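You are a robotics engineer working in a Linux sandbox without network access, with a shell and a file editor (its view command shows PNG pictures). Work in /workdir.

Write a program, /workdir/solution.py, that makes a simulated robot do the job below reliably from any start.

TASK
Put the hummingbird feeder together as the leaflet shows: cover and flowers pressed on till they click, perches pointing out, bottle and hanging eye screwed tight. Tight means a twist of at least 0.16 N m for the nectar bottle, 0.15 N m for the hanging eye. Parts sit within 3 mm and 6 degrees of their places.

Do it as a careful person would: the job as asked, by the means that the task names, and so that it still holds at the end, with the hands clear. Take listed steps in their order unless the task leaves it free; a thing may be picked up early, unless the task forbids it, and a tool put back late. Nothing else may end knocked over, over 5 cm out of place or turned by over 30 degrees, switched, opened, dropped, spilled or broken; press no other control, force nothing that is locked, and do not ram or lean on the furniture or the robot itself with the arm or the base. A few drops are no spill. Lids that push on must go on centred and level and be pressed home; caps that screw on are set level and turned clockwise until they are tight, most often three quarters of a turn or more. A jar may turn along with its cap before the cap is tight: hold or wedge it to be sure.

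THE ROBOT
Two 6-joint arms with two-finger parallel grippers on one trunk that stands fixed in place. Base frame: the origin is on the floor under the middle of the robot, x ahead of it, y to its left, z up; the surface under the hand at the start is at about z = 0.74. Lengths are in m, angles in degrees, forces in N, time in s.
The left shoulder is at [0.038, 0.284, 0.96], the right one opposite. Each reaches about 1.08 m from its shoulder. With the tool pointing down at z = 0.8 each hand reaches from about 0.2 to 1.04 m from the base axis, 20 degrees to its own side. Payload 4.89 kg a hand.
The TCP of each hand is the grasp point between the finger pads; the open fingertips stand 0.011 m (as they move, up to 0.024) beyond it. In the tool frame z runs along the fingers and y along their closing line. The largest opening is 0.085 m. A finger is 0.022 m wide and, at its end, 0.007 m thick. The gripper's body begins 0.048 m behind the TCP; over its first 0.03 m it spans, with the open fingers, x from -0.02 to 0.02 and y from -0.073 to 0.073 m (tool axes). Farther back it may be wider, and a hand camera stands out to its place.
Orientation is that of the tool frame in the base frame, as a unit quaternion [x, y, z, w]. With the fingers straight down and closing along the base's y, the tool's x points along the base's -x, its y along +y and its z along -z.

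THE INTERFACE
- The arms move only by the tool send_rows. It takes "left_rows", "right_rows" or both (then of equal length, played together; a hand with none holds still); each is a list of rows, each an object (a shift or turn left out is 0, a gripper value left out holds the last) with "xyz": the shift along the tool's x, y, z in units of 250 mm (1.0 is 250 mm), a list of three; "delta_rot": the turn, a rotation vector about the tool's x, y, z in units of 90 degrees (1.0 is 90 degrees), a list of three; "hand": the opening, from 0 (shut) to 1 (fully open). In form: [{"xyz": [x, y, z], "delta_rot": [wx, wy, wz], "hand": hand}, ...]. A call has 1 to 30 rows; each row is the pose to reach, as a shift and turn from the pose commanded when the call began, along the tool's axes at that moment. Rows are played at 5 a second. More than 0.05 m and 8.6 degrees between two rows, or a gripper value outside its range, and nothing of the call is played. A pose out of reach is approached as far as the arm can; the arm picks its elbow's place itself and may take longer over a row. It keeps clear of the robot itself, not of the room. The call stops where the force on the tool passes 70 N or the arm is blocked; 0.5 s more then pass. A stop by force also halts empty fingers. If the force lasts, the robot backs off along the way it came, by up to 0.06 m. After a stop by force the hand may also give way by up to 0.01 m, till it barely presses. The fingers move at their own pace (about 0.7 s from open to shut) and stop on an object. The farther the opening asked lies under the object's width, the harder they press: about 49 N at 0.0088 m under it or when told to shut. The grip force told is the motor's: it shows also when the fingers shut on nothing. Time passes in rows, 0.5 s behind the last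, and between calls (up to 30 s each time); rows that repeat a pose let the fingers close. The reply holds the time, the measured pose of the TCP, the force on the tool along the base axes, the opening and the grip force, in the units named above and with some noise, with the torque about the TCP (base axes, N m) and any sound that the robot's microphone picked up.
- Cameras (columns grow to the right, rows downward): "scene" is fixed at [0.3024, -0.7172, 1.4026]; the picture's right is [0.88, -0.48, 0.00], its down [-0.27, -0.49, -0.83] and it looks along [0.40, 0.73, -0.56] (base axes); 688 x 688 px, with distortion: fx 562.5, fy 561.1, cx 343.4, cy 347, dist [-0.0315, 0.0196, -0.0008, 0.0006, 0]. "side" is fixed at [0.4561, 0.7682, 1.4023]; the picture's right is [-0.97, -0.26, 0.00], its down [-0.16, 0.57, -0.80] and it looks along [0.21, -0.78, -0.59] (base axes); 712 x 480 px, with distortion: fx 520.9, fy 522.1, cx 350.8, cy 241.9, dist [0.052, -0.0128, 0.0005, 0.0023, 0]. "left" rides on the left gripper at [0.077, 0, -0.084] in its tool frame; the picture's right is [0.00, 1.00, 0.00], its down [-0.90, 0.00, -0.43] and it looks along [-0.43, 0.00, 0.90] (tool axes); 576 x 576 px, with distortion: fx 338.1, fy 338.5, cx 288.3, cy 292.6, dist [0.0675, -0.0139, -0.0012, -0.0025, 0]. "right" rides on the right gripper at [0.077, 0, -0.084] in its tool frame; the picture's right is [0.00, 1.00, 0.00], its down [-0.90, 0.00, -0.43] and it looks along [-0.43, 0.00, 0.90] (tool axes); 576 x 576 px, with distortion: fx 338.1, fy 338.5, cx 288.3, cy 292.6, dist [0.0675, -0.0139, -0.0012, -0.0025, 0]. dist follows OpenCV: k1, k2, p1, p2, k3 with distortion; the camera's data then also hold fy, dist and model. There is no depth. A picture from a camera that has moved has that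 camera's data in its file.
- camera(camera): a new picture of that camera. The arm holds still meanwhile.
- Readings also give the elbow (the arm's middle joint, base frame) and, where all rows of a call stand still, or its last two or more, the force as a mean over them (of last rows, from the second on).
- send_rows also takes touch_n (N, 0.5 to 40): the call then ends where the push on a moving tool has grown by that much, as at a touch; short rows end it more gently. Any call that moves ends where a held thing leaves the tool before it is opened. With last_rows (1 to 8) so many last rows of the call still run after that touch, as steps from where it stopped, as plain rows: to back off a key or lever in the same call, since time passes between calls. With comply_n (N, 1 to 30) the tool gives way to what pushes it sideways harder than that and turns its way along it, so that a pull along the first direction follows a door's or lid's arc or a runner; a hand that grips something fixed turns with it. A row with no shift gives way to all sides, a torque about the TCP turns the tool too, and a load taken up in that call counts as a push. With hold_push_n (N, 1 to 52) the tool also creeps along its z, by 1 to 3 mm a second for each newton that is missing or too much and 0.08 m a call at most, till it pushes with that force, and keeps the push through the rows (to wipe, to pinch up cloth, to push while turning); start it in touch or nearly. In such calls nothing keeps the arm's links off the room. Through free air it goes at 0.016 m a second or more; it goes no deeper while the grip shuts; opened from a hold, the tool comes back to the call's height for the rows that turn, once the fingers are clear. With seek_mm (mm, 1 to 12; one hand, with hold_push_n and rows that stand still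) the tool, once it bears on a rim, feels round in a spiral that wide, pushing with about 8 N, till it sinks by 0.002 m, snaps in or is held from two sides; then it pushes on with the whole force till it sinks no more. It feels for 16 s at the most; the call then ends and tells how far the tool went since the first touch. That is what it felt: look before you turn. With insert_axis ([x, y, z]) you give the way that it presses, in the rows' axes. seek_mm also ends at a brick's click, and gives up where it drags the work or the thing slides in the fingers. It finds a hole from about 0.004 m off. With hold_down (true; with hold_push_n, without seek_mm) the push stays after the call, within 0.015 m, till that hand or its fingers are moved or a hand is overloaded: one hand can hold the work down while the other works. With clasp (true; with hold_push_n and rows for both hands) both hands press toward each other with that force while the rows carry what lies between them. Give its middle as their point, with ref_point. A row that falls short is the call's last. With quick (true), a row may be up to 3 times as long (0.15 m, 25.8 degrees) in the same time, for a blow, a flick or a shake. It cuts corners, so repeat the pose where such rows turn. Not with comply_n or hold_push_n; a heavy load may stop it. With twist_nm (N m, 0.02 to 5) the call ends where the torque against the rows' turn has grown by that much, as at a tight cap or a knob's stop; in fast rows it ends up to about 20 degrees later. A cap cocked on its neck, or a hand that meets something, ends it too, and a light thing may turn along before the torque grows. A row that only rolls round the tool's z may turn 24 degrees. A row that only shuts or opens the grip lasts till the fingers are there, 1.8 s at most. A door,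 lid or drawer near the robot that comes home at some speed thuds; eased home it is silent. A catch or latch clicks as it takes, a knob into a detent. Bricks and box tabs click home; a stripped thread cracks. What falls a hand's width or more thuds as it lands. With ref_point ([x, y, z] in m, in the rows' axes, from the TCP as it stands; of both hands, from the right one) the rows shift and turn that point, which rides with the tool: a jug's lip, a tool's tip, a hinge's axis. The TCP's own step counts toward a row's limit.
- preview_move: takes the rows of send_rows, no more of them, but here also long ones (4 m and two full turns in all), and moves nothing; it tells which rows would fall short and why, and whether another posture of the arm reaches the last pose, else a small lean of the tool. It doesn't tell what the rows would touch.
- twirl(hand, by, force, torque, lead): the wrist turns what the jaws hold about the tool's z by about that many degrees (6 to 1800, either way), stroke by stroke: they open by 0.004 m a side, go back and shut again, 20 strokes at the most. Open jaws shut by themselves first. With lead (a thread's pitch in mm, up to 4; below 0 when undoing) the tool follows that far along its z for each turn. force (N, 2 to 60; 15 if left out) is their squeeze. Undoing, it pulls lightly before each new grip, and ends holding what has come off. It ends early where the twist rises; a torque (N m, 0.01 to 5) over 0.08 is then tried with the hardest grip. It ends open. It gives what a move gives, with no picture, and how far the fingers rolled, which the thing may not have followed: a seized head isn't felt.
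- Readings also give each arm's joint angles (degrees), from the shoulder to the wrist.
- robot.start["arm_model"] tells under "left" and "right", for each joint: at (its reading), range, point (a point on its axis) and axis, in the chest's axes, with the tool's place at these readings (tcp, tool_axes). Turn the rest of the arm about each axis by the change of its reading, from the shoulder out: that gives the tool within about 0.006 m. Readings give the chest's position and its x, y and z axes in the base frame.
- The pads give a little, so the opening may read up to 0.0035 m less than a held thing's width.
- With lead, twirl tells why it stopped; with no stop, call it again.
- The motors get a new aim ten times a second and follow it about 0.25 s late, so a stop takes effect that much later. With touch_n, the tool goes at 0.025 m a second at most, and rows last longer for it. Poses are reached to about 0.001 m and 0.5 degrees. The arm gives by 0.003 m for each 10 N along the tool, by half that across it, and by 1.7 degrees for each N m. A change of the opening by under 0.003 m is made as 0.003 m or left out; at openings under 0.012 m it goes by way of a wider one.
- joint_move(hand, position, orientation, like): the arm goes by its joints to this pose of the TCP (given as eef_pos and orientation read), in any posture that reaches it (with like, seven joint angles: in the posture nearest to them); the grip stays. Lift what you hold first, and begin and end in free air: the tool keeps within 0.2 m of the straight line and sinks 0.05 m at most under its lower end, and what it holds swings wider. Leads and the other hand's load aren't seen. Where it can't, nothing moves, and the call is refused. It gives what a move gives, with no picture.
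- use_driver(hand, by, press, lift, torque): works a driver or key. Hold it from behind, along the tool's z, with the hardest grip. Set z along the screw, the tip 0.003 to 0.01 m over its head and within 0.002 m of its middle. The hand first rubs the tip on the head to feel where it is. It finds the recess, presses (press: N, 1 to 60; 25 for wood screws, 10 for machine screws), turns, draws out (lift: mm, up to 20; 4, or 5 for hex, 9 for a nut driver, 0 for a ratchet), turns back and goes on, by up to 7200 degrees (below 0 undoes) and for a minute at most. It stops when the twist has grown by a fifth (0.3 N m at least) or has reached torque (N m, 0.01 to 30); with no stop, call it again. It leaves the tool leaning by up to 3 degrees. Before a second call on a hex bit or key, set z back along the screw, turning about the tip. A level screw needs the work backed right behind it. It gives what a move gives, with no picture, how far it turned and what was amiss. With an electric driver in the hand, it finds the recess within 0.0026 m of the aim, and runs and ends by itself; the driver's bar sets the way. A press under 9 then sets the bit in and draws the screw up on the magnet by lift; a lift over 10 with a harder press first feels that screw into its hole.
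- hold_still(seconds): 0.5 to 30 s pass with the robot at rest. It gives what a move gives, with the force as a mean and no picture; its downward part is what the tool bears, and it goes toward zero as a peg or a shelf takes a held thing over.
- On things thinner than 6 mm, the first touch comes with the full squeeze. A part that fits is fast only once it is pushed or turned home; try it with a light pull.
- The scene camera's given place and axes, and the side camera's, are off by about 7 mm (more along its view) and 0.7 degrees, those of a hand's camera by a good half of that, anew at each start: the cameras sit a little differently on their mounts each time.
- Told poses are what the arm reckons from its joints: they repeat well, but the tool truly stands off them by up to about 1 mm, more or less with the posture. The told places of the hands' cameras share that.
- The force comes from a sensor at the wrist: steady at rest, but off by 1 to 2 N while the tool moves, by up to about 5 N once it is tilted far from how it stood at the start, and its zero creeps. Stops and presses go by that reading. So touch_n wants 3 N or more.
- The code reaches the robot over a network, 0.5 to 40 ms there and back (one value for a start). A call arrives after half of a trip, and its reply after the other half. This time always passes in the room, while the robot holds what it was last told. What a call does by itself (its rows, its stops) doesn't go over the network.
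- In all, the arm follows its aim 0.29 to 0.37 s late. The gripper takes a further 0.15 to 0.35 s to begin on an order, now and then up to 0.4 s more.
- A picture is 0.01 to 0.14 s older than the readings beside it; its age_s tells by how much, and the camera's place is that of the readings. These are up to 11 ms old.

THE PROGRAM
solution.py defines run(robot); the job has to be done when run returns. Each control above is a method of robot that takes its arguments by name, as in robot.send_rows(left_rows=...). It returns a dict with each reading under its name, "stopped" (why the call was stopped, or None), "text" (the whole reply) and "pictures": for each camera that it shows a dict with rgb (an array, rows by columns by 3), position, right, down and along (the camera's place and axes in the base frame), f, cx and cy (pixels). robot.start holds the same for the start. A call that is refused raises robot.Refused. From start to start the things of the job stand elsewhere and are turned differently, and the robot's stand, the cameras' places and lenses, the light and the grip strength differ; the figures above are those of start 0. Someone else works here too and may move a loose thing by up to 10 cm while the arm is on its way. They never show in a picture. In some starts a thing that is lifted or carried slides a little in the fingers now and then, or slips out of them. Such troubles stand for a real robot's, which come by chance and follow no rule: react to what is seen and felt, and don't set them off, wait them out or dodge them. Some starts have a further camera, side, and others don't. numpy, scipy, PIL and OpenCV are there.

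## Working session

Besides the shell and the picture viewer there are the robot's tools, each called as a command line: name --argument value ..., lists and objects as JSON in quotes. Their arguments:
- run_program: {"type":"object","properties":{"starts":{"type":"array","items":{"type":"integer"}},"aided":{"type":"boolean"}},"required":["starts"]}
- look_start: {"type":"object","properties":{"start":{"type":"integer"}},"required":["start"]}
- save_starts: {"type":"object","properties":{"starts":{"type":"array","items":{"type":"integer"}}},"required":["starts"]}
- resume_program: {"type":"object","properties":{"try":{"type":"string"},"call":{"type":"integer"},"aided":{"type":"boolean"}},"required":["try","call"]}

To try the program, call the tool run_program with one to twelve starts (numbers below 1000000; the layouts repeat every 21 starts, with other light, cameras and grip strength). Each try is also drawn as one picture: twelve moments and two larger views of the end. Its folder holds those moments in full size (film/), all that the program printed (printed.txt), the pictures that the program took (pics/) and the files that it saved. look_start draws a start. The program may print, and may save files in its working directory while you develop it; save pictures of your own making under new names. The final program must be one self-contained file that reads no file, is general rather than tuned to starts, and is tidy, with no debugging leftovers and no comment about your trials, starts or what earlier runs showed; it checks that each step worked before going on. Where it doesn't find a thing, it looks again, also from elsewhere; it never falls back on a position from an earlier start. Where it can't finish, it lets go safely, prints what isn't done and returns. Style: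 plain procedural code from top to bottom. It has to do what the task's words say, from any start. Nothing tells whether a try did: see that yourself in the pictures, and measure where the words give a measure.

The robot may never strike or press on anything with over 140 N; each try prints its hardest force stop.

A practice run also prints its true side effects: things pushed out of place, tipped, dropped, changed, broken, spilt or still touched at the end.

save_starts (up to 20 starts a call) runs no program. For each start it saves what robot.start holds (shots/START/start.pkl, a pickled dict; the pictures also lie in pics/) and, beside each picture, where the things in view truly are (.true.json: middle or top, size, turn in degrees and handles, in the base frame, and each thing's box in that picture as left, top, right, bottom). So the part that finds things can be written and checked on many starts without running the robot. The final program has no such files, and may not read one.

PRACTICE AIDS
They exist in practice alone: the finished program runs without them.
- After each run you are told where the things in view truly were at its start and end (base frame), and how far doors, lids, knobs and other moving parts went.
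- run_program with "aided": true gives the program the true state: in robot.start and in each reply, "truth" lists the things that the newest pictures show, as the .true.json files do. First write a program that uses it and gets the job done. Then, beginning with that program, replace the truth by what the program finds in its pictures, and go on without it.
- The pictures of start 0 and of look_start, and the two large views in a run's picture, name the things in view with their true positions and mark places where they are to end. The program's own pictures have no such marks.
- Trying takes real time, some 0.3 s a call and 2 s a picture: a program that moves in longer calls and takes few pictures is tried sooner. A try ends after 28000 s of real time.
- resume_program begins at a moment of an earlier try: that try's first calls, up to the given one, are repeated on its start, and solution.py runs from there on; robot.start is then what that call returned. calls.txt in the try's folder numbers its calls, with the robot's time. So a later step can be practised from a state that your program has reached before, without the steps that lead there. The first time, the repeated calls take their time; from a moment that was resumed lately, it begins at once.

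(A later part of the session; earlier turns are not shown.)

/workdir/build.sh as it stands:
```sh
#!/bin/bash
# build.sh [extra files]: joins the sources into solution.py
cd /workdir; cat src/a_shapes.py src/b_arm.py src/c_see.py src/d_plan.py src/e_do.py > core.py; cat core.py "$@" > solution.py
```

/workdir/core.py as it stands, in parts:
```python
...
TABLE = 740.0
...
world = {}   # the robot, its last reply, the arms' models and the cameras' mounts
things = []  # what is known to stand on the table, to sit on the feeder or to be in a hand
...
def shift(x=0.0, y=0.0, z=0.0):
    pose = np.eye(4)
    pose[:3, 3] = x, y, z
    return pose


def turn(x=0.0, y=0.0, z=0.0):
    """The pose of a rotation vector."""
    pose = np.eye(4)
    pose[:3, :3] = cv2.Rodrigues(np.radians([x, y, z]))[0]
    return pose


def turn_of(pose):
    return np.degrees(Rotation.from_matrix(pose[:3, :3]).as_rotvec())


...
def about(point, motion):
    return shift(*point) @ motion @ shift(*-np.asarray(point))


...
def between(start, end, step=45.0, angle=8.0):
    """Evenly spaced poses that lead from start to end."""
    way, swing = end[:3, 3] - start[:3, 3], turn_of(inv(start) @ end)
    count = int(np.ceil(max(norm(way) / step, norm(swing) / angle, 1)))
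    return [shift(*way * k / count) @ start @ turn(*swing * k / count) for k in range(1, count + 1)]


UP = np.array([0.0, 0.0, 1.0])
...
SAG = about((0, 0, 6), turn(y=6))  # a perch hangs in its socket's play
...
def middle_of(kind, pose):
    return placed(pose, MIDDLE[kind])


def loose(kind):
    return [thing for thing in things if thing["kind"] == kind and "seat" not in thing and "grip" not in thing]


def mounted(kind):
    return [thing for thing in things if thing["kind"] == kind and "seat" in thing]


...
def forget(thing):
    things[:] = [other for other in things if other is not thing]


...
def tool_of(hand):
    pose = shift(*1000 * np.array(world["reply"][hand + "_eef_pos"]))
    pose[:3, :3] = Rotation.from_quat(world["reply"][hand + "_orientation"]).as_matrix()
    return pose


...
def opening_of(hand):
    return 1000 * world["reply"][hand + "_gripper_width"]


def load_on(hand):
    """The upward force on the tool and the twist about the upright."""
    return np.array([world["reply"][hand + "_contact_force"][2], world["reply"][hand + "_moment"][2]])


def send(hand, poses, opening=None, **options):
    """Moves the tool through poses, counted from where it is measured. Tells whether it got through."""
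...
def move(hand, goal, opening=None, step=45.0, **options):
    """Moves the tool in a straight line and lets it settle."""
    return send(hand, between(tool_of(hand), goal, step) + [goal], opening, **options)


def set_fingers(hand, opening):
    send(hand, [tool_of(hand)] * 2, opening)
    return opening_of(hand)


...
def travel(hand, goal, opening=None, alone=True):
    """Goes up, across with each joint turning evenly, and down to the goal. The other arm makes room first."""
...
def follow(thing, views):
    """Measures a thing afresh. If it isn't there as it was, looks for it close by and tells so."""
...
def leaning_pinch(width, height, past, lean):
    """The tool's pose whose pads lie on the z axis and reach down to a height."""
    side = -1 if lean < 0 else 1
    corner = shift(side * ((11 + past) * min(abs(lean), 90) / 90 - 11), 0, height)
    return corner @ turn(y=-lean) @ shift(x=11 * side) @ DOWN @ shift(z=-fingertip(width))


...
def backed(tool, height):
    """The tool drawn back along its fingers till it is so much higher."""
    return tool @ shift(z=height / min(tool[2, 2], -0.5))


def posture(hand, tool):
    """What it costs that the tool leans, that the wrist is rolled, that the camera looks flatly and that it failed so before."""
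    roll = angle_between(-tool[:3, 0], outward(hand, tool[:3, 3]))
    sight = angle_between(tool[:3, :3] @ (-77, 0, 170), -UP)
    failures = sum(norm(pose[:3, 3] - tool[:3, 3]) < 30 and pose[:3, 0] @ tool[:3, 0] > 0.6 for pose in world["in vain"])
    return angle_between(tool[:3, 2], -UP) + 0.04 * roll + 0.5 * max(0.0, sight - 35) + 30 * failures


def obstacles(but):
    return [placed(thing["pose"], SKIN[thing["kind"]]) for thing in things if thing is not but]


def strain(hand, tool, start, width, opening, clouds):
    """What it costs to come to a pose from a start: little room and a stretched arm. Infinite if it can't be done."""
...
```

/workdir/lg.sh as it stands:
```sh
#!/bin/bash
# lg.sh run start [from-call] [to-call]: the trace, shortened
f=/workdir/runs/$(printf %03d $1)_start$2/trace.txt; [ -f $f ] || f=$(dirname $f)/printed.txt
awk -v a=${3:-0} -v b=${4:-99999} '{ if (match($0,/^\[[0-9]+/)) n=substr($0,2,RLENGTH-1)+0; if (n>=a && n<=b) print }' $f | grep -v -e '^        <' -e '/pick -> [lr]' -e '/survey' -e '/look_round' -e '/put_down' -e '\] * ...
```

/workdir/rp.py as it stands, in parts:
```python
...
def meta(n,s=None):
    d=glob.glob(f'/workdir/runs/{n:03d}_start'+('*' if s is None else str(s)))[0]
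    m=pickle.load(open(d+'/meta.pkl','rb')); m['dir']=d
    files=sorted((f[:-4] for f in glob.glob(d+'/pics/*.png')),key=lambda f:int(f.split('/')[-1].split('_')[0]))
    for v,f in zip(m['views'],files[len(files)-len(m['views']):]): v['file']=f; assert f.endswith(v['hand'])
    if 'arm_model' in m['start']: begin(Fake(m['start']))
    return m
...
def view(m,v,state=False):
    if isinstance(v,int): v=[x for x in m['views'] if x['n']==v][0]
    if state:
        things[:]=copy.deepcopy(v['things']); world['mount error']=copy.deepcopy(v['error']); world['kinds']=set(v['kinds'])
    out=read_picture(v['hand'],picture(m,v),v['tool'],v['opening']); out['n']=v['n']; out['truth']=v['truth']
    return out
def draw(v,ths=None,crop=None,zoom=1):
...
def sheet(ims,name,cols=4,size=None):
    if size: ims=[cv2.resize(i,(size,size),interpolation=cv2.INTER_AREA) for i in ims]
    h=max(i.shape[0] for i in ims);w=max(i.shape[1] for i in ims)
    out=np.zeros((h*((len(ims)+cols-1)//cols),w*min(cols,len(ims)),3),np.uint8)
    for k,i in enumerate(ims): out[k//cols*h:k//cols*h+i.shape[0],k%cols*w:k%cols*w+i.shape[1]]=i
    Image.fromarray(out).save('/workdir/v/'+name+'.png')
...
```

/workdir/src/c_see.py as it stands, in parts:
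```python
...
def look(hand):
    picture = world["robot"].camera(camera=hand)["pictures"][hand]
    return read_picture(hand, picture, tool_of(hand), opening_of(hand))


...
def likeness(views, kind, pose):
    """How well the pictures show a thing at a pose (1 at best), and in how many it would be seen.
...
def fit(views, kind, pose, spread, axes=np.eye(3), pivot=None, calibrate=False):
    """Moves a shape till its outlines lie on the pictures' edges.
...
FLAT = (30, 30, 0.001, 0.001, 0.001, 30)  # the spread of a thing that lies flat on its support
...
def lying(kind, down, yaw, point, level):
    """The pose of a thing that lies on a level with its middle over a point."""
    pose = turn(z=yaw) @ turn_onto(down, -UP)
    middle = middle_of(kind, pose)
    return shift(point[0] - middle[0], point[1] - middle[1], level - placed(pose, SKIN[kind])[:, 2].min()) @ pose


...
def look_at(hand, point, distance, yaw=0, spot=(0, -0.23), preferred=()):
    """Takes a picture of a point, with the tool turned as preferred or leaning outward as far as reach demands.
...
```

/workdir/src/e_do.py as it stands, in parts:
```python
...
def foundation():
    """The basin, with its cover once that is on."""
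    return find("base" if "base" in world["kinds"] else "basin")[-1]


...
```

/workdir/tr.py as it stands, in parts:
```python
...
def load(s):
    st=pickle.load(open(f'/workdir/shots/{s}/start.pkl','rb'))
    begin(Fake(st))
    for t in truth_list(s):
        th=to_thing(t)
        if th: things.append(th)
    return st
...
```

```bash
cd /workdir; ./lg.sh 40 54 376 490; cat > q.py <<'EOF'
from rp import *
m=meta(40,54)
ims=[]
for c in (383,477,479):
    v=view(m,c,True); ims.append(np.clip(v['rgb'],0,255).astype(np.uint8))
    print(c,[(t['name'][-6:],t['centre'],t['yaw'],t['tilt']) for t in v['truth']])
sheet(ims,'a',3)
EOF
python q.py
```

```text
[378|742s] measure_grip eye moved [-0.1 -0.5 0.1] [0. -0.5 0.1] [0.97, 0.79] err[0.4 -1.2 -2.]
[378|742s] follow <base [756.7 25.6 763.5]> -> True like[0.98, 0.32] err[0.7 -1.4 0.]
[380|746s] lower left [758.8 29.5 888.] 1.20 4.00 -> 7.52 load[1.6, 0.01]
[383|750s] measure_grip eye moved [0.1 -0.2 -0.] [0. 0.8 0.] [0.97, 0.76] err[0.3 -1.2 -0.1] tilt1
[383|750s] follow <base [756.7 25.6 763.5]> -> True like[0.98, 0.32] err[0.7 -1.4 0.]
[385|756s] lower left [756.7 25.6 888.] 1.20 4.00 -> 4.00 load[0.8, 0.01]
[385|756s] /insert -> [0. 0. 148.] 
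[385|756s] screw_tight left
[388|762s] screw_by left 115.70 1.00 -> True load[18.4, 0.03] z939.1 roll125
[393|770s] take left <eye [756.1 25.7 914.6]> 8 -> True opening 7.3
[396|778s] screw_by left 179.80 1.00 -> True load[17.8, 0.03] z937.6 roll125
[401|787s] take left <eye [756.2 25.8 914.6]> 8 -> True opening 6.8
[404|796s] screw_by left 180.10 1.00 -> True load[19.6, 0.02] z937.7 roll125
[409|805s] take left <eye [756. 25.9 914.6]> 8 -> True opening 6.8
[412|814s] screw_by left 180.20 1.00 -> True load[18.5, 0.03] z938.1 roll125
[417|823s] take left <eye [756.5 26.2 914.6]> 8 -> True opening 6.8
[420|830s] screw_by left 179.70 1.00 -> True load[19.4, 0.03] z937.7 roll124
[424|838s] take left <eye [756.7 25.5 914.6]> 8 -> True opening 6.8
[427|846s] screw_by left 180.20 1.00 -> True load[19.9, 0.03] z937.2 roll125
[432|854s] take left <eye [757.6 25.3 914.6]> 8 -> True opening 6.8
[435|862s] screw_by left 180.00 1.00 -> True load[20.0, 0.02] z937.0 roll125
[440|871s] take left <eye [758. 25.6 914.6]> 8 -> True opening 6.8
[443|879s] screw_by left 180.00 1.00 -> True load[17.5, 0.02] z937.7 roll125
[448|887s] take left <eye [758.2 25.9 914.6]> 8 -> True opening 6.8
[451|893s] screw_by left 180.00 1.00 -> False load[0.8, -0.02] z937.8 roll6
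[454|896s] screw_by left 2.50 0 -> True load[29.6, 0.02] z937.7 roll8
[455|897s] screw_by left 2.50 0 -> True load[29.2, 0.04] z937.7 roll10
[456|898s] screw_by left 2.50 0 -> True load[29.5, 0.04] z937.7 roll13
[458|900s] screw_by left 2.50 0 -> True load[31.7, 0.05] z937.7 roll15
[459|901s] screw_by left 2.50 0 -> True load[31.3, 0.02] z937.2 roll18
[461|903s] screw_by left 2.50 0 -> True load[35.0, 0.06] z937.2 roll20
[462|904s] screw_by left 2.50 0 -> True load[35.8, 0.08] z937.2 roll23
[463|905s] screw_by left 2.50 0 -> True load[34.9, 0.11] z937.1 roll25
[465|907s] screw_by left 2.50 0 -> True load[36.9, 0.15] z937.1 roll28
[466|908s] screw_by left 2.50 0 -> True load[36.4, 0.17] z937.1 roll30
[468|910s] screw_by left 2.50 0 -> True load[39.5, 0.2] z937.1 roll33
[469|912s] screw_by left 2.50 0 -> True load[39.8, 0.18] z937.1 roll35
[470|913s] screw_by left 2.50 0 -> True load[40.7, 0.25] z937.1 roll38
[471|914s] screw_by left 2.50 0 -> True load[39.9, 0.27] z937.1 roll40
[473|916s] /screw_tight -> True 
[477|921s] follow <base [760. 25. 763.5]> -> True like[0.96, 0.47] err[1. -1. 0.]
[479|926s] follow <base [759.8 25.2 763.5]> #2 -> True like[0.97, 0.95] err[0.8 -0.8 0.]
[481|936s] end cpu 29
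383 [(' basin', [0.756, 0.027, 0.754], 101.0, 0), ('perch', [0.802, -0.05, 0.772], -59.0, 6), ('perch', [0.833, 0.072, 0.772], 31.0, 6), ('perch', [0.711, 0.103, 0.772], 121.0, 6), ('perch', [0.68, -0.019, 0.772], -149.0, 6), ('t moat', [0.757, 0.027, 0.892], -160.0, 0), (' cover', [0.756, 0.027, 0.773], -59.0, 0), ('flower', [0.718, 0.004, 0.775], -138.0, 0), ('flower', [0.733, 0.065, 0.775], 65.0, 0), ('flower', [0.795, 0.05, 0.775], 176.0, 0), ('flower', [0.78, -0.012, 0.775], -128.0, 0), ('bottle', [0.756, 0.027, 0.834], -124.0, 0), ('ng eye', [0.826, 0.027, 0.963], 180.0, 1), ('holder', [0.971, -0.165, 0.753], -89.0, 0), ('holder', [0.755, -0.215, 0.747], -90.0, 0), ('eaflet', [1.143, -0.025, 0.873], -93.0, 0)]
477 [(' basin', [0.759, 0.026, 0.754], 89.0, 0), ('perch', [0.788, -0.058, 0.772], -71.0, 6), ('perch', [0.843, 0.054, 0.773], 14.0, 1), ('perch', [0.73, 0.11, 0.772], 109.0, 6), ('perch', [0.675, -0.003, 0.772], -161.0, 6), ('t moat', [0.759, 0.026, 0.892], 139.0, 0), (' cover', [0.759, 0.026, 0.773], -71.0, 0), ('flower', [0.717, 0.011, 0.775], -149.0, 0), ('flower', [0.745, 0.069, 0.775], 53.0, 0), ('flower', [0.802, 0.041, 0.775], 164.0, 0), ('flower', [0.774, -0.016, 0.775], -139.0, 0), ('bottle', [0.759, 0.026, 0.834], -145.0, 0), ('ng eye', [0.759, 0.026, 0.91], 120.0, 0), ('holder', [0.755, -0.215, 0.747], -90.0, 0), ('holder', [0.971, -0.165, 0.753], -89.0, 0)]
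479 [(' basin', [0.759, 0.026, 0.754], 89.0, 0), ('perch', [0.788, -0.058, 0.772], -71.0, 6), ('perch', [0.843, 0.054, 0.773], 14.0, 1), ('perch', [0.73, 0.11, 0.772], 109.0, 6), ('perch', [0.675, -0.003, 0.772], -161.0, 6), ('t moat', [0.759, 0.026, 0.892], 139.0, 0), (' cover', [0.759, 0.026, 0.773], -71.0, 0), ('flower', [0.717, 0.011, 0.775], -149.0, 0), ('flower', [0.745, 0.069, 0.775], 53.0, 0), ('flower', [0.802, 0.041, 0.775], 164.0, 0), ('flower', [0.774, -0.016, 0.775], -139.0, 0), ('bottle', [0.759, 0.026, 0.834], -145.0, 0), ('ng eye', [0.759, 0.026, 0.91], 120.0, 0), ('holder', [0.755, -0.215, 0.747], -90.0, 0), ('holder', [0.971, -0.165, 0.753], -89.0, 0), ('eaflet', [1.143, -0.025, 0.873], -93.0, 0)]
```

View /workdir/v/a.png

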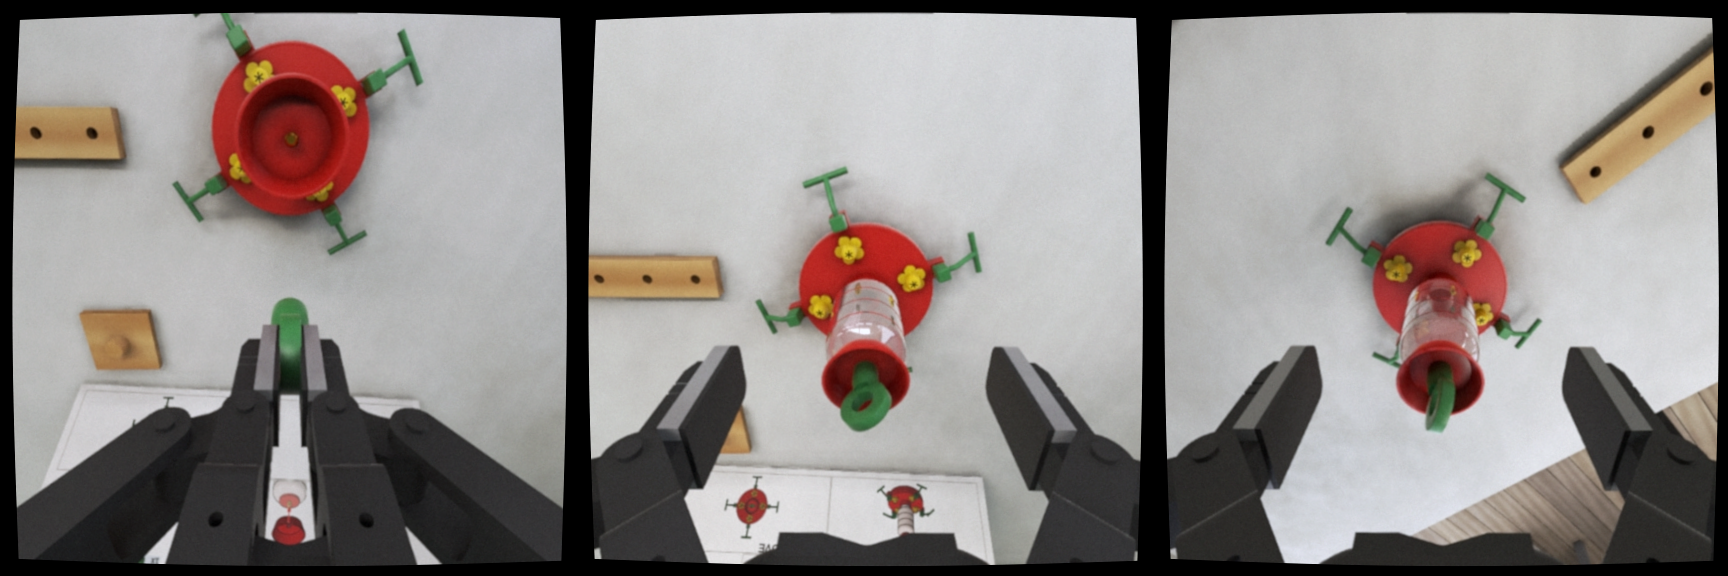

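```bash
cd /workdir; cat > x5.py <<'EOF'


import pickle
def tp(tag):
    r = world["robot"].camera(camera="scene")
    b = [t for t in r["truth"] if t["name"] == "feeder cover"][0]
    ps = [t for t in r["truth"] if t["name"] == "perch"]
    print(tag, round(world["reply"]["clock"]), b["yaw"], [(int((t["yaw"] - b["yaw"] + 45) % 90 - 45), t["tilt"], round(t["centre"][2] * 1000)) for t in ps], flush=True)
def run(robot):
    w, th, hl = pickle.load(open("/workdir/runs/030_start17/meta.pkl", "rb"))["states"][262]
    world.update(w); things[:] = th; world["robot"] = robot; world["reply"] = robot.hold_still(seconds=0.5); world["clicked"] = False
    hand = "left"
    for k, twist in enumerate((5, -7, 9, -12)):
        base = foundation()
        follow(base, look_at(hand, base["pose"][:3, 3] + 30 * UP, 220))
        pose = mounted("perch")[k]["pose"] @ inv(SAG)
        out, side = pose[:3, 0], pose[:3, 1]
        print("==", twist, "yaw", np.degrees(np.arctan2(out[1], out[0])).round())
        tools = [pose @ SAG @ turn(z=y) @ leaning_pinch(12, 17, 11, 0) for y in (0, 180)]
        tool = min(tools, key=lambda t: posture(hand, t))
        travel(hand, shift(z=25) @ tool, 26)
        move(hand, tool, step=4.0)
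        set_fingers(hand, 0)
        rest = load_on(hand)
        level = pose @ inv(pose @ SAG) @ tool
        move(hand, level, step=0.6)
        tp("level")
        send(hand, [about(pose[:3, 3], turn(z=a)) @ level for a in list(np.linspace(0, twist, 6)[1:]) + [twist]])
        print(load_on(hand) - rest, opening_of(hand))
        tp("twisted")
        set_fingers(hand, 21)
        tp("let go")
        world["reply"] = robot.hold_still(seconds=10); tp("10 s")
        move(hand, shift(z=40) @ tool_of(hand))
    for _ in range(3):
        world["reply"] = robot.hold_still(seconds=30); tp("later")
EOF
./build.sh x5.py
```

```text
(no output)
```

resume_program --try "030_start17" --call 262 --aided true

```text
start 17: the program ran to its end; ended at 680 s after 63 calls; force stops 0; side effects: none; picture: runs/041_start17/film.png
truly, at the start (base frame, m): nectar basin middle [0.613, 0.013, 0.754], turned 101.0 degrees; perch middle [0.825, 0.327, 0.754], turned 64.0 degrees; perch middle [0.602, 0.224, 0.754], turned -125.0 degrees; perch middle [0.672, 0.144, 0.754], turned -48.0 degrees; perch middle [0.941, 0.337, 0.754], turned -11.0 degrees; ant moat middle [0.675, -0.328, 0.748], turned -140.0 degrees; feeder cover middle [0.846, 0.108, 0.754], turned -78.0 degrees; feeding flower middle [1.006, -0.285, 0.751], turned -110.0 degrees; feeding flower middle [0.837, -0.313, 0.751], turned 129.0 degrees; feeding flower middle [0.948, -0.303, 0.751], turned 1.0 degrees; feeding flower middle [0.775, -0.058, 0.751], turned -86.0 degrees; nectar bottle middle [0.858, -0.101, 0.768], turned 117.0 degrees; hanging eye middle [1.055, -0.228, 0.747], turned -24.0 degrees; flower holder middle [0.755, -0.215, 0.747], turned -90.0 degrees
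truly, at the end (base frame, m): nectar basin middle [0.618, -0.02, 0.754], turned 98.0 degrees; perch middle [0.591, 0.065, 0.772], turned 107.0 degrees; perch middle [0.533, -0.047, 0.772], turned -163.0 degrees; perch middle [0.644, -0.105, 0.772], turned -73.0 degrees; perch middle [0.702, 0.007, 0.772], turned 17.0 degrees; ant moat middle [0.675, -0.328, 0.748], turned -140.0 degrees; feeder cover middle [0.618, -0.02, 0.773], turned -73.0 degrees; feeding flower middle [0.631, -0.063, 0.775], turned -167.0 degrees; feeding flower middle [0.66, -0.006, 0.775], turned 149.0 degrees; feeding flower middle [0.604, 0.023, 0.775], turned 32.0 degrees; feeding flower middle [0.575, -0.033, 0.775], turned -84.0 degrees; nectar bottle middle [0.858, -0.101, 0.768], turned 117.0 degrees; hanging eye middle [1.055, -0.228, 0.747], turned -24.0 degrees; flower holder middle [0.755, -0.215, 0.747], turned -90.0 degrees; bottle holder middle [0.943, -0.156, 0.753], turned -93.0 degrees
== 5 yaw 21.0
level 495 -69.0 [(0, 6, 772), (0, 6, 772), (0, 6, 772), (0, 1, 773)]
[ 0.9  -0.02] 12.0
twisted 497 -69.0 [(0, 6, 772), (0, 6, 772), (0, 6, 772), (5, 0, 773)]
let go 498 -69.0 [(0, 6, 772), (0, 6, 772), (0, 6, 772), (0, 6, 772)]
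10 s 509 -69.0 [(0, 6, 772), (0, 6, 772), (0, 6, 772), (0, 6, 772)]
== -7 yaw 111.0
level 521 -69.0 [(0, 0, 773), (0, 6, 772), (0, 6, 772), (0, 6, 772)]
[-0.1   0.04] 12.0
twisted 523 -70.0 [(-6, 0, 773), (0, 6, 772), (0, 6, 772), (0, 6, 772)]
let go 524 -70.0 [(-4, 2, 772), (0, 6, 772), (0, 6, 772), (0, 6, 772)]
10 s 535 -70.0 [(-4, 2, 772), (0, 6, 772), (0, 6, 772), (0, 6, 772)]
== 9 yaw -160.0
level 548 -70.0 [(0, 6, 772), (0, 2, 773), (0, 6, 772), (0, 6, 772)]
[ 0.   -0.03] 12.0
twisted 550 -66.0 [(0, 6, 772), (5, 1, 773), (0, 6, 772), (0, 6, 772)]
let go 551 -66.0 [(0, 6, 772), (0, 6, 772), (0, 6, 772), (0, 6, 772)]
10 s 562 -66.0 [(0, 6, 772), (0, 6, 772), (0, 6, 772), (0, 6, 772)]
== -12 yaw -66.0
level 574 -66.0 [(0, 6, 772), (0, 6, 772), (0, 1, 774), (0, 6, 772)]
[-1.1   0.03] 12.0
twisted 576 -73.0 [(0, 6, 772), (0, 6, 772), (-5, 0, 774), (0, 6, 772)]
let go 577 -73.0 [(0, 6, 772), (0, 6, 772), (0, 6, 772), (0, 6, 772)]
10 s 587 -73.0 [(0, 6, 772), (0, 6, 772), (0, 6, 772), (0, 6, 772)]
later 619 -73.0 [(0, 6, 772), (0, 6, 772), (0, 6, 772), (0, 6, 772)]
later 650 -73.0 [(0, 6, 772), (0, 6, 772), (0, 6, 772), (0, 6, 772)]
later 680 -73.0 [(0, 6, 772), (0, 6, 772), (0, 6, 772), (0, 6, 772)]
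```

```bash
cd /workdir; cat > x6.py <<'EOF'


import pickle
def state():
    r = world["robot"].camera(camera="side")
    b = [t for t in r["truth"] if t["name"] == "feeder cover"]
    ps = [t for t in r["truth"] if t["name"] == "perch"]
    if len(ps) < 4 or not b:
        r = world["robot"].camera(camera="scene")
        b += [t for t in r["truth"] if t["name"] == "feeder cover"]
        ps += [t for t in r["truth"] if t["name"] == "perch"]
    out = []
    for perch in mounted("perch"):
        at = middle_of("perch", perch["pose"])
        t = [t for t in ps if norm(np.array(t["centre"]) * 1000 - at) < 30]
        out.append(f'{int((t[0]["yaw"] - b[0]["yaw"] + 45) % 90 - 45)}/{t[0]["tilt"]}' if t and b else "?")
    return " ".join(out)
def start(run_name, call):
    w, th, hl = pickle.load(open(f"/workdir/runs/{run_name}/meta.pkl", "rb"))["states"][call]
    return w, th
def trial(hand, k, twist, back=0.0, radial=0.0, dz=0.0, wait=8):
    base = foundation()
    perch = mounted("perch")[k]
    def tools():
        pose = perch["pose"] @ inv(SAG)
        options = [pose @ SAG @ turn(z=y) @ leaning_pinch(12, 16, 11, lean) for y in (0, 180) for lean in (0, -15, 15)]
        return pose, min(options, key=lambda t: posture(hand, t) + strain(hand, t, shift(z=45) @ t, 12, 26, obstacles(perch)))
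    pose, tool = tools()
    travel(hand, backed(tool, 55), 26)
    follow(base, [look(hand)])
    pose, tool = tools()
    move(hand, backed(tool, 20))
    move(hand, tool, step=4.0)
    set_fingers(hand, 0)
    rest = load_on(hand)
    level = shift(*pose[:3, 0] * radial + dz * UP) @ pose @ about((0, 0, 8), turn(y=-back)) @ inv(pose @ SAG) @ tool
    send(hand, between(tool_of(hand), level, 0.6, 2.0) + [about(pose[:3, 3], turn(z=a)) @ level for a in list(np.linspace(0, twist, 6)[1:]) + [twist]])
    load = load_on(hand) - rest
    a = state()
    set_fingers(hand, 21)
    move(hand, backed(tool, 55), step=10.0)
    b = state()
    world["reply"] = world["robot"].hold_still(seconds=wait)
    print(f"k{k} tw{twist} back{back} rad{radial} dz{dz} load{load.round(2).tolist()} | {a} | {b} | {state()}", flush=True)
def setup(robot):
    w, th = start("030_start17", 350)
    world.update(w); things[:] = th; world["robot"] = robot; world["reply"] = robot.hold_still(seconds=0.5); world["clicked"] = False
    for t in loose("eye"): forget(t)
    base = foundation()
    follow(base, look_at("left", base["pose"][:3, 3] + 30 * UP, 280, 0, (0, 0)))
def run(robot):
    setup(robot)
    for twist, back, radial, dz in ((-7, 0, 0, 0), (7, 0, 0, 0), (-9, 0, 0, -0.7), (9, 0, 0, -0.7), (-7, 2, 0, -0.4), (-7, 0, -1, -0.4), (-7, 0, 1, -0.4)):
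        for k in range(4):
            trial("left", k, twist, back, radial, dz)
EOF
./build.sh x6.py
```

```text
(no output)
```

resume_program --try "030_start17" --call 453 --aided true

```text
start 17: the program ran to its end; ended at 1746 s after 379 calls; force stops 0; side effects: none; picture: runs/042_start17/film.png
truly, at the start (base frame, m): nectar basin middle [0.613, 0.013, 0.754], turned 101.0 degrees; perch middle [0.825, 0.327, 0.754], turned 64.0 degrees; perch middle [0.602, 0.224, 0.754], turned -125.0 degrees; perch middle [0.672, 0.144, 0.754], turned -48.0 degrees; perch middle [0.941, 0.337, 0.754], turned -11.0 degrees; ant moat middle [0.675, -0.328, 0.748], turned -140.0 degrees; feeder cover middle [0.846, 0.108, 0.754], turned -78.0 degrees; feeding flower middle [1.006, -0.285, 0.751], turned -110.0 degrees; feeding flower middle [0.837, -0.313, 0.751], turned 129.0 degrees; feeding flower middle [0.948, -0.303, 0.751], turned 1.0 degrees; feeding flower middle [0.775, -0.058, 0.751], turned -86.0 degrees; nectar bottle middle [0.858, -0.101, 0.768], turned 117.0 degrees; hanging eye middle [1.055, -0.228, 0.747], turned -24.0 degrees; flower holder middle [0.755, -0.215, 0.747], turned -90.0 degrees
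truly, at the end (base frame, m): nectar basin middle [0.638, -0.019, 0.754], turned 62.0 degrees; perch middle [0.666, 0.065, 0.772], turned 71.0 degrees; perch middle [0.553, 0.01, 0.772], turned 161.0 degrees; perch middle [0.609, -0.103, 0.772], turned -109.0 degrees; perch middle [0.722, -0.047, 0.772], turned -19.0 degrees; ant moat middle [0.638, -0.019, 0.892], turned -164.0 degrees; feeder cover middle [0.638, -0.019, 0.773], turned -109.0 degrees; feeding flower middle [0.623, -0.062, 0.775], turned 157.0 degrees; feeding flower middle [0.68, -0.033, 0.775], turned 113.0 degrees; feeding flower middle [0.652, 0.024, 0.775], turned -3.0 degrees; feeding flower middle [0.595, -0.005, 0.775], turned -120.0 degrees; nectar bottle middle [0.638, -0.019, 0.834], turned -161.0 degrees; hanging eye middle [0.638, -0.019, 0.91], turned 159.0 degrees; flower holder middle [0.755, -0.215, 0.747], turned -90.0 degrees; bottle holder middle [0.943, -0.156, 0.753], turned -93.0 degrees
ck0 rad0 dz0 load[7.8, 0.34] | 0/8 0/6 -3/1 0/8 | 0/6 0/6 0/6 0/6 | 0/6 0/6 0/6 0/6
k3 tw-7 back0 rad0 dz0 load[8.1, 0.34] | -1/8 0/9 0/6 -2/2 | 0/6 0/6 0/6 0/6 | 0/6 0/6 0/6 0/6
k0 tw7 back0 rad0 dz0 load[10.1, -0.36] | 2/2 0/6 0/9 1/8 | 0/6 0/6 0/6 0/6 | 0/6 0/6 0/6 0/6
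k1 tw7 back0 rad0 dz0 load[8.4, -0.37] | 0/8 4/2 0/5 0/8 | 0/6 0/6 0/6 0/6 | 0/6 0/6 0/6 0/6
k2 tw7 back0 rad0 dz0 load[6.8, -0.36] | 0/8 0/7 2/3 0/6 | 0/6 0/6 0/6 0/6 | 0/6 0/6 0/6 0/6
k3 tw7 back0 rad0 dz0 load[8.1, -0.36] | 0/6 0/9 0/8 2/2 | 0/6 0/6 0/6 0/6 | 0/6 0/6 0/6 0/6
k0 tw-9 back0 rad0 dz-0.7 load[10.3, 0.42] | -4/1 0/8 0/8 0/6 | 0/6 0/6 0/6 0/6 | 0/6 0/6 0/6 0/6
k1 tw-9 back0 rad0 dz-0.7 load[8.8, 0.35] | 0/5 -3/2 -1/8 0/8 | 0/6 0/6 0/6 0/6 | 0/6 0/6 0/6 0/6
k2 tw-9 back0 rad0 dz-0.7 load[8.1, 0.35] | 1/8 1/5 -3/1 0/8 | 0/6 0/6 0/6 0/6 | 0/6 0/6 0/6 0/6
k3 tw-9 back0 rad0 dz-0.7 load[8.5, 0.4] | 0/7 0/8 0/6 -2/2 | 0/6 0/6 0/6 0/6 | 0/6 0/6 0/6 0/6
k0 tw9 back0 rad0 dz-0.7 load[10.2, -0.44] | 5/2 0/5 0/9 0/8 | 0/6 0/6 0/6 0/6 | 0/6 0/6 0/6 0/6
k1 tw9 back0 rad0 dz-0.7 load[5.7, -0.3] | 0/7 3/1 0/6 0/8 | 0/6 0/6 0/6 0/6 | 0/6 0/6 0/6 0/6
k2 tw9 back0 rad0 dz-0.7 load[7.5, -0.32] | 0/8 1/8 4/1 0/5 | 0/6 0/6 0/6 0/6 | 0/6 0/6 0/6 0/6
k3 tw9 back0 rad0 dz-0.7 load[10.8, -0.37] | 0/6 0/9 0/8 2/2 | 0/6 0/6 0/6 0/6 | 0/6 0/6 0/6 0/6
k0 tw-7 back2 rad0 dz-0.4 load[12.9, 0.42] | -4/2 0/9 1/10 1/6 | 0/7 0/6 0/6 0/6 | 0/7 0/6 0/6 0/6
k1 tw-7 back2 rad0 dz-0.4 load[12.1, 0.41] | 0/6 -3/1 0/8 0/10 | 0/6 0/6 0/6 0/6 | 0/6 0/6 0/6 0/6
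k2 tw-7 back2 rad0 dz-0.4 load[12.8, 0.43] | 0/9 0/6 -2/1 0/8 | 0/6 0/6 0/6 0/6 | 0/6 0/6 0/6 0/6
k3 tw-7 back2 rad0 dz-0.4 load[0.0, 0.01] | 0/6 0/6 0/6 0/6 | 0/6 0/6 0/6 0/6 | 0/6 0/6 0/6 0/6
k0 tw-7 back0 rad-1 dz-0.4 load[10.6, 0.4] | -1/3 0/8 0/9 0/6 | 0/6 0/6 0/6 0/6 | 0/6 0/6 0/6 0/6
k1 tw-7 back0 rad-1 dz-0.4 load[7.0, 0.27] | 0/6 -2/2 0/7 0/8 | 0/6 0/6 0/6 0/6 | 0/6 0/6 0/6 0/6
k2 tw-7 back0 rad-1 dz-0.4 load[7.4, 0.29] | 0/8 0/6 -3/1 -1/7 | 0/6 0/6 0/6 0/6 | 0/6 0/6 0/6 0/6
k3 tw-7 back0 rad-1 dz-0.4 load[8.9, 0.37] | 0/7 0/8 0/6 -2/2 | 0/6 0/6 0/6 0/6 | 0/6 0/6 0/6 0/6
k0 tw-7 back0 rad1 dz-0.4 load[10.0, 0.36] | -2/2 0/8 0/9 0/6 | 0/6 0/6 0/6 0/6 | 0/6 0/6 0/6 0/6
k1 tw-7 back0 rad1 dz-0.4 load[8.8, 0.23] | 0/6 -3/2 -1/8 0/9 | 0/6 0/6 1/6 0/6 | 0/6 0/6 1/6 0/6
k2 tw-7 back0 rad1 dz-0.4 load[9.6, 0.3] | 0/8 0/6 -3/1 0/8 | 0/6 0/6 0/6 0/6 | 0/6 0/6 0/6 0/6
k3 tw-7 back0 rad1 dz-0.4 load[9.6, 0.39] | 0/7 0/8 0/6 -2/2 | 0/6 0/6 0/6 0/6 | 0/6 0/6 0/6 0/6
```

```bash
cd /workdir; python - <<'EOF'
s=open('x6.py').read()
s=s.replace('''        options = [pose @ SAG @ turn(z=y) @ leaning_pinch(12, 16, 11, lean) for y in (0, 180) for lean in (0, -15, 15)]
        return pose, min(options, key=lambda t: posture(hand, t) + strain(hand, t, shift(z=45) @ t, 12, 26, obstacles(perch)))''',
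'''        options = [pose @ turn(z=y) @ leaning_pinch(12, 16, 11, lean) for y in (0, 180) for lean in (-15, 15, -25, 25)]
        options = [t for t in options if t[:3, 2] @ pose[:3, 0] < 0]
        best = min(options, key=lambda t: posture(hand, t) + strain(hand, t, backed(t, 45), 12, 26, obstacles(perch)))
        return pose, pose @ SAG @ inv(pose) @ best''')
s=s.replace('''((-7, 0, 0, 0), (7, 0, 0, 0), (-9, 0, 0, -0.7), (9, 0, 0, -0.7), (-7, 2, 0, -0.4), (-7, 0, -1, -0.4), (-7, 0, 1, -0.4))''','''((-7, 0, 0, 0), (7, 0, 0, 0), (-9, 0, 0, -0.7), (-7, 2, 0, -0.4), (-7, 0, -1, -0.4))''')
s=s.replace('''f"k{k} tw{twist} back{back} rad{radial} dz{dz} load''','''f"k{k} {twist} {back} {radial} {dz} ''')
open('x6.py','w').write(s)
EOF
./build.sh x6.py
```

```text
(no output)
```

resume_program --try "030_start17" --call 453 --aided true

```text
start 17: the program ran to its end; ended at 1467 s after 255 calls; force stops 0; side effects: none; picture: runs/043_start17/film.png
truly, at the start (base frame, m): nectar basin middle [0.613, 0.013, 0.754], turned 101.0 degrees; perch middle [0.825, 0.327, 0.754], turned 64.0 degrees; perch middle [0.602, 0.224, 0.754], turned -125.0 degrees; perch middle [0.672, 0.144, 0.754], turned -48.0 degrees; perch middle [0.941, 0.337, 0.754], turned -11.0 degrees; ant moat middle [0.675, -0.328, 0.748], turned -140.0 degrees; feeder cover middle [0.846, 0.108, 0.754], turned -78.0 degrees; feeding flower middle [1.006, -0.285, 0.751], turned -110.0 degrees; feeding flower middle [0.837, -0.313, 0.751], turned 129.0 degrees; feeding flower middle [0.948, -0.303, 0.751], turned 1.0 degrees; feeding flower middle [0.775, -0.058, 0.751], turned -86.0 degrees; nectar bottle middle [0.858, -0.101, 0.768], turned 117.0 degrees; hanging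 eye middle [1.055, -0.228, 0.747], turned -24.0 degrees; flower holder middle [0.755, -0.215, 0.747], turned -90.0 degrees
truly, at the end (base frame, m): nectar basin middle [0.645, -0.007, 0.754], turned 50.0 degrees; perch middle [0.691, 0.069, 0.772], turned 59.0 degrees; perch middle [0.569, 0.039, 0.772], turned 149.0 degrees; perch middle [0.599, -0.083, 0.772], turned -121.0 degrees; perch middle [0.721, -0.053, 0.772], turned -31.0 degrees; ant moat middle [0.646, -0.008, 0.892], turned -177.0 degrees; feeder cover middle [0.645, -0.007, 0.773], turned -121.0 degrees; feeding flower middle [0.622, -0.046, 0.775], turned 145.0 degrees; feeding flower middle [0.684, -0.03, 0.775], turned 101.0 degrees; feeding flower middle [0.668, 0.031, 0.775], turned -16.0 degrees; feeding flower middle [0.607, 0.016, 0.775], turned -132.0 degrees; nectar bottle middle [0.645, -0.007, 0.834], turned -174.0 degrees; hanging eye middle [0.645, -0.007, 0.91], turned 147.0 degrees; flower holder middle [0.755, -0.215, 0.747], turned -90.0 degrees; bottle holder middle [0.943, -0.156, 0.753], turned -93.0 degrees; leaflet middle [1.157, 0.035, 0.873], turned -86.0 degrees
k0 -7 0 0 0 [2.5, 0.05] | -5/1 0/6 0/6 0/6 | 0/6 0/6 0/6 0/6 | 0/6 0/6 0/6 0/6
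k1 -7 0 0 0 [0.0, 0.05] | 0/6 -6/0 0/6 0/6 | 0/6 -5/1 0/6 0/6 | 0/6 -5/1 0/6 0/6
k2 -7 0 0 0 [-0.6, 0.06] | 0/6 0/6 -4/1 0/6 | 0/6 0/6 0/6 0/6 | 0/6 0/6 0/6 0/6
k3 -7 0 0 0 [-0.5, 0.04] | 0/6 0/6 0/6 -5/1 | 0/6 0/6 0/6 0/6 | 0/6 0/6 0/6 0/6
k0 7 0 0 0 [0.3, -0.05] | 3/4 0/6 0/6 0/6 | 0/6 0/6 0/6 0/6 | 0/6 0/6 0/6 0/6
k1 7 0 0 0 [-0.5, -0.06] | 0/6 5/1 0/6 0/6 | 0/6 0/6 0/6 0/6 | 0/6 0/6 0/6 0/6
k2 7 0 0 0 [-0.2, -0.04] | 0/6 0/6 6/0 0/6 | 0/6 0/6 0/6 0/6 | 0/6 0/6 0/6 0/6
k3 7 0 0 0 [-0.3, -0.04] | 0/6 0/6 0/6 6/1 | 0/6 0/6 0/6 0/6 | 0/6 0/6 0/6 0/6
k0 -9 0 0 -0.7 [0.3, 0.07] | -6/0 0/6 0/6 0/6 | 0/6 0/6 0/6 0/6 | 0/6 0/6 0/6 0/6
k1 -9 0 0 -0.7 [-0.2, 0.04] | 0/6 -6/0 0/6 0/6 | 0/6 0/6 0/6 0/6 | 0/6 0/6 0/6 0/6
k2 -9 0 0 -0.7 [-0.4, 0.03] | 0/6 0/6 -6/0 0/6 | 0/6 0/6 0/6 0/6 | 0/6 0/6 0/6 0/6
k3 -9 0 0 -0.7 [0.3, 0.03] | 0/6 0/6 0/6 -6/0 | 0/6 0/6 0/6 0/6 | 0/6 0/6 0/6 0/6
k0 -7 2 0 -0.4 [-0.4, 0.07] | -3/3 0/6 0/6 0/6 | 0/6 0/6 0/6 0/6 | 0/6 0/6 0/6 0/6
k1 -7 2 0 -0.4 [2.9, 0.08] | 0/6 -5/1 0/6 0/6 | 0/6 0/6 0/6 0/6 | 0/6 0/6 0/6 0/6
k2 -7 2 0 -0.4 [-0.9, 0.09] | 0/6 0/6 -5/2 0/6 | 0/6 0/6 0/6 0/6 | 0/6 0/6 0/6 0/6
k3 -7 2 0 -0.4 [6.1, 0.28] | 0/8 1/8 1/5 -4/0 | 0/6 0/6 0/6 0/6 | 0/6 0/6 0/6 0/6
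k0 -7 0 -1 -0.4 [3.3, 0.07] | -4/3 0/6 0/6 0/6 | 0/6 0/6 0/6 0/6 | 0/6 0/6 0/6 0/6
k1 -7 0 -1 -0.4 [0.8, -0.01] | 0/6 -6/0 0/6 0/6 | 0/6 0/6 0/6 0/6 | 0/6 0/6 0/6 0/6
k2 -7 0 -1 -0.4 [-0.5, 0.07] | 0/6 0/6 -5/0 0/6 | 0/6 0/6 -4/1 0/6 | 0/6 0/6 -4/1 0/6
k3 -7 0 -1 -0.4 [6.1, 0.22] | -1/8 0/7 0/5 -5/0 | 0/6 0/6 0/6 0/6 | 0/6 0/6 0/6 0/6
```

```bash
cd /workdir; ./build.sh dbg.py; cat > q.py <<'EOF'
from rp import *
m=meta(40,47)
print([(v['n'],v['hand'][0],v['stack'][-2]) for v in m['views']])
vs=[view(m,v,True) for v in m['views'] if 31<v['n']<=43]
thing=[t for t in things if t['kind']=='cover'][0]
print(thing['pose'].round(2))
kind='cover'; point=middle_of(kind,thing['pose'])
start=lying(kind,-UP,turn_of(thing["pose"])[2],point,TABLE)
ims=[draw(v,[{'kind':kind,'pose':start}]) for v in vs]
pose=fit(vs,kind,start,FLAT,calibrate=True)
print(pose[:3,3],turn_of(pose),world['mount error']['left'][:3,3],turn_of(world['mount error']['left']),[round(likeness([v],kind,pose)[0],2) for v in vs])
ims+=[draw(v,[{'kind':kind,'pose':pose}]) for v in vs]
sheet(ims,'a',6,300)
EOF
python q.py
```

```text
[(3, 'l', 'survey'), (5, 'l', 'survey'), (7, 'l', 'survey'), (9, 'l', 'survey'), (12, 'r', 'survey'), (14, 'r', 'survey'), (16, 'r', 'survey'), (18, 'r', 'survey'), (20, 'r', 'calibrate'), (22, 'r', 'calibrate'), (24, 'r', 'calibrate'), (26, 'r', 'calibrate'), (28, 'r', 'calibrate'), (30, 'r', 'calibrate'), (33, 'l', 'calibrate'), (35, 'l', 'calibrate'), (37, 'l', 'calibrate'), (39, 'l', 'calibrate'), (41, 'l', 'calibrate'), (43, 'l', 'calibrate'), (46, 'l', 'calibrate'), (48, 'l', 'calibrate'), (50, 'l', 'calibrate'), (52, 'l', 'calibrate'), (54, 'l', 'calibrate'), (56, 'l', 'calibrate'), (59, 'l', 'calibrate'), (61, 'l', 'calibrate'), (63, 'l', 'calibrate'), (65, 'l', 'calibrate'), (67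, 'l', 'calibrate'), (69, 'l', 'calibrate')]
[[ 9.6000e-01 -2.7000e-01 -4.0000e-02  8.6966e+02]
 [ 2.7000e-01  9.6000e-01 -0.0000e+00  1.5640e+02]
 [ 4.0000e-02 -1.0000e-02  1.0000e+00  7.5166e+02]
 [ 0.0000e+00  0.0000e+00  0.0000e+00  1.0000e+00]]
[878.34075692 172.19795405 740.00000012] [-8.84342460e-07  3.71939071e-06  1.78422409e+01] [-4.43344675  6.35501287  0.63996136] [ 1.75326697  0.99219335 -0.07636652] [np.float64(0.0), np.float64(0.0), np.float64(0.0), np.float64(0.0), np.float64(0.0), np.float64(0.0)]
```

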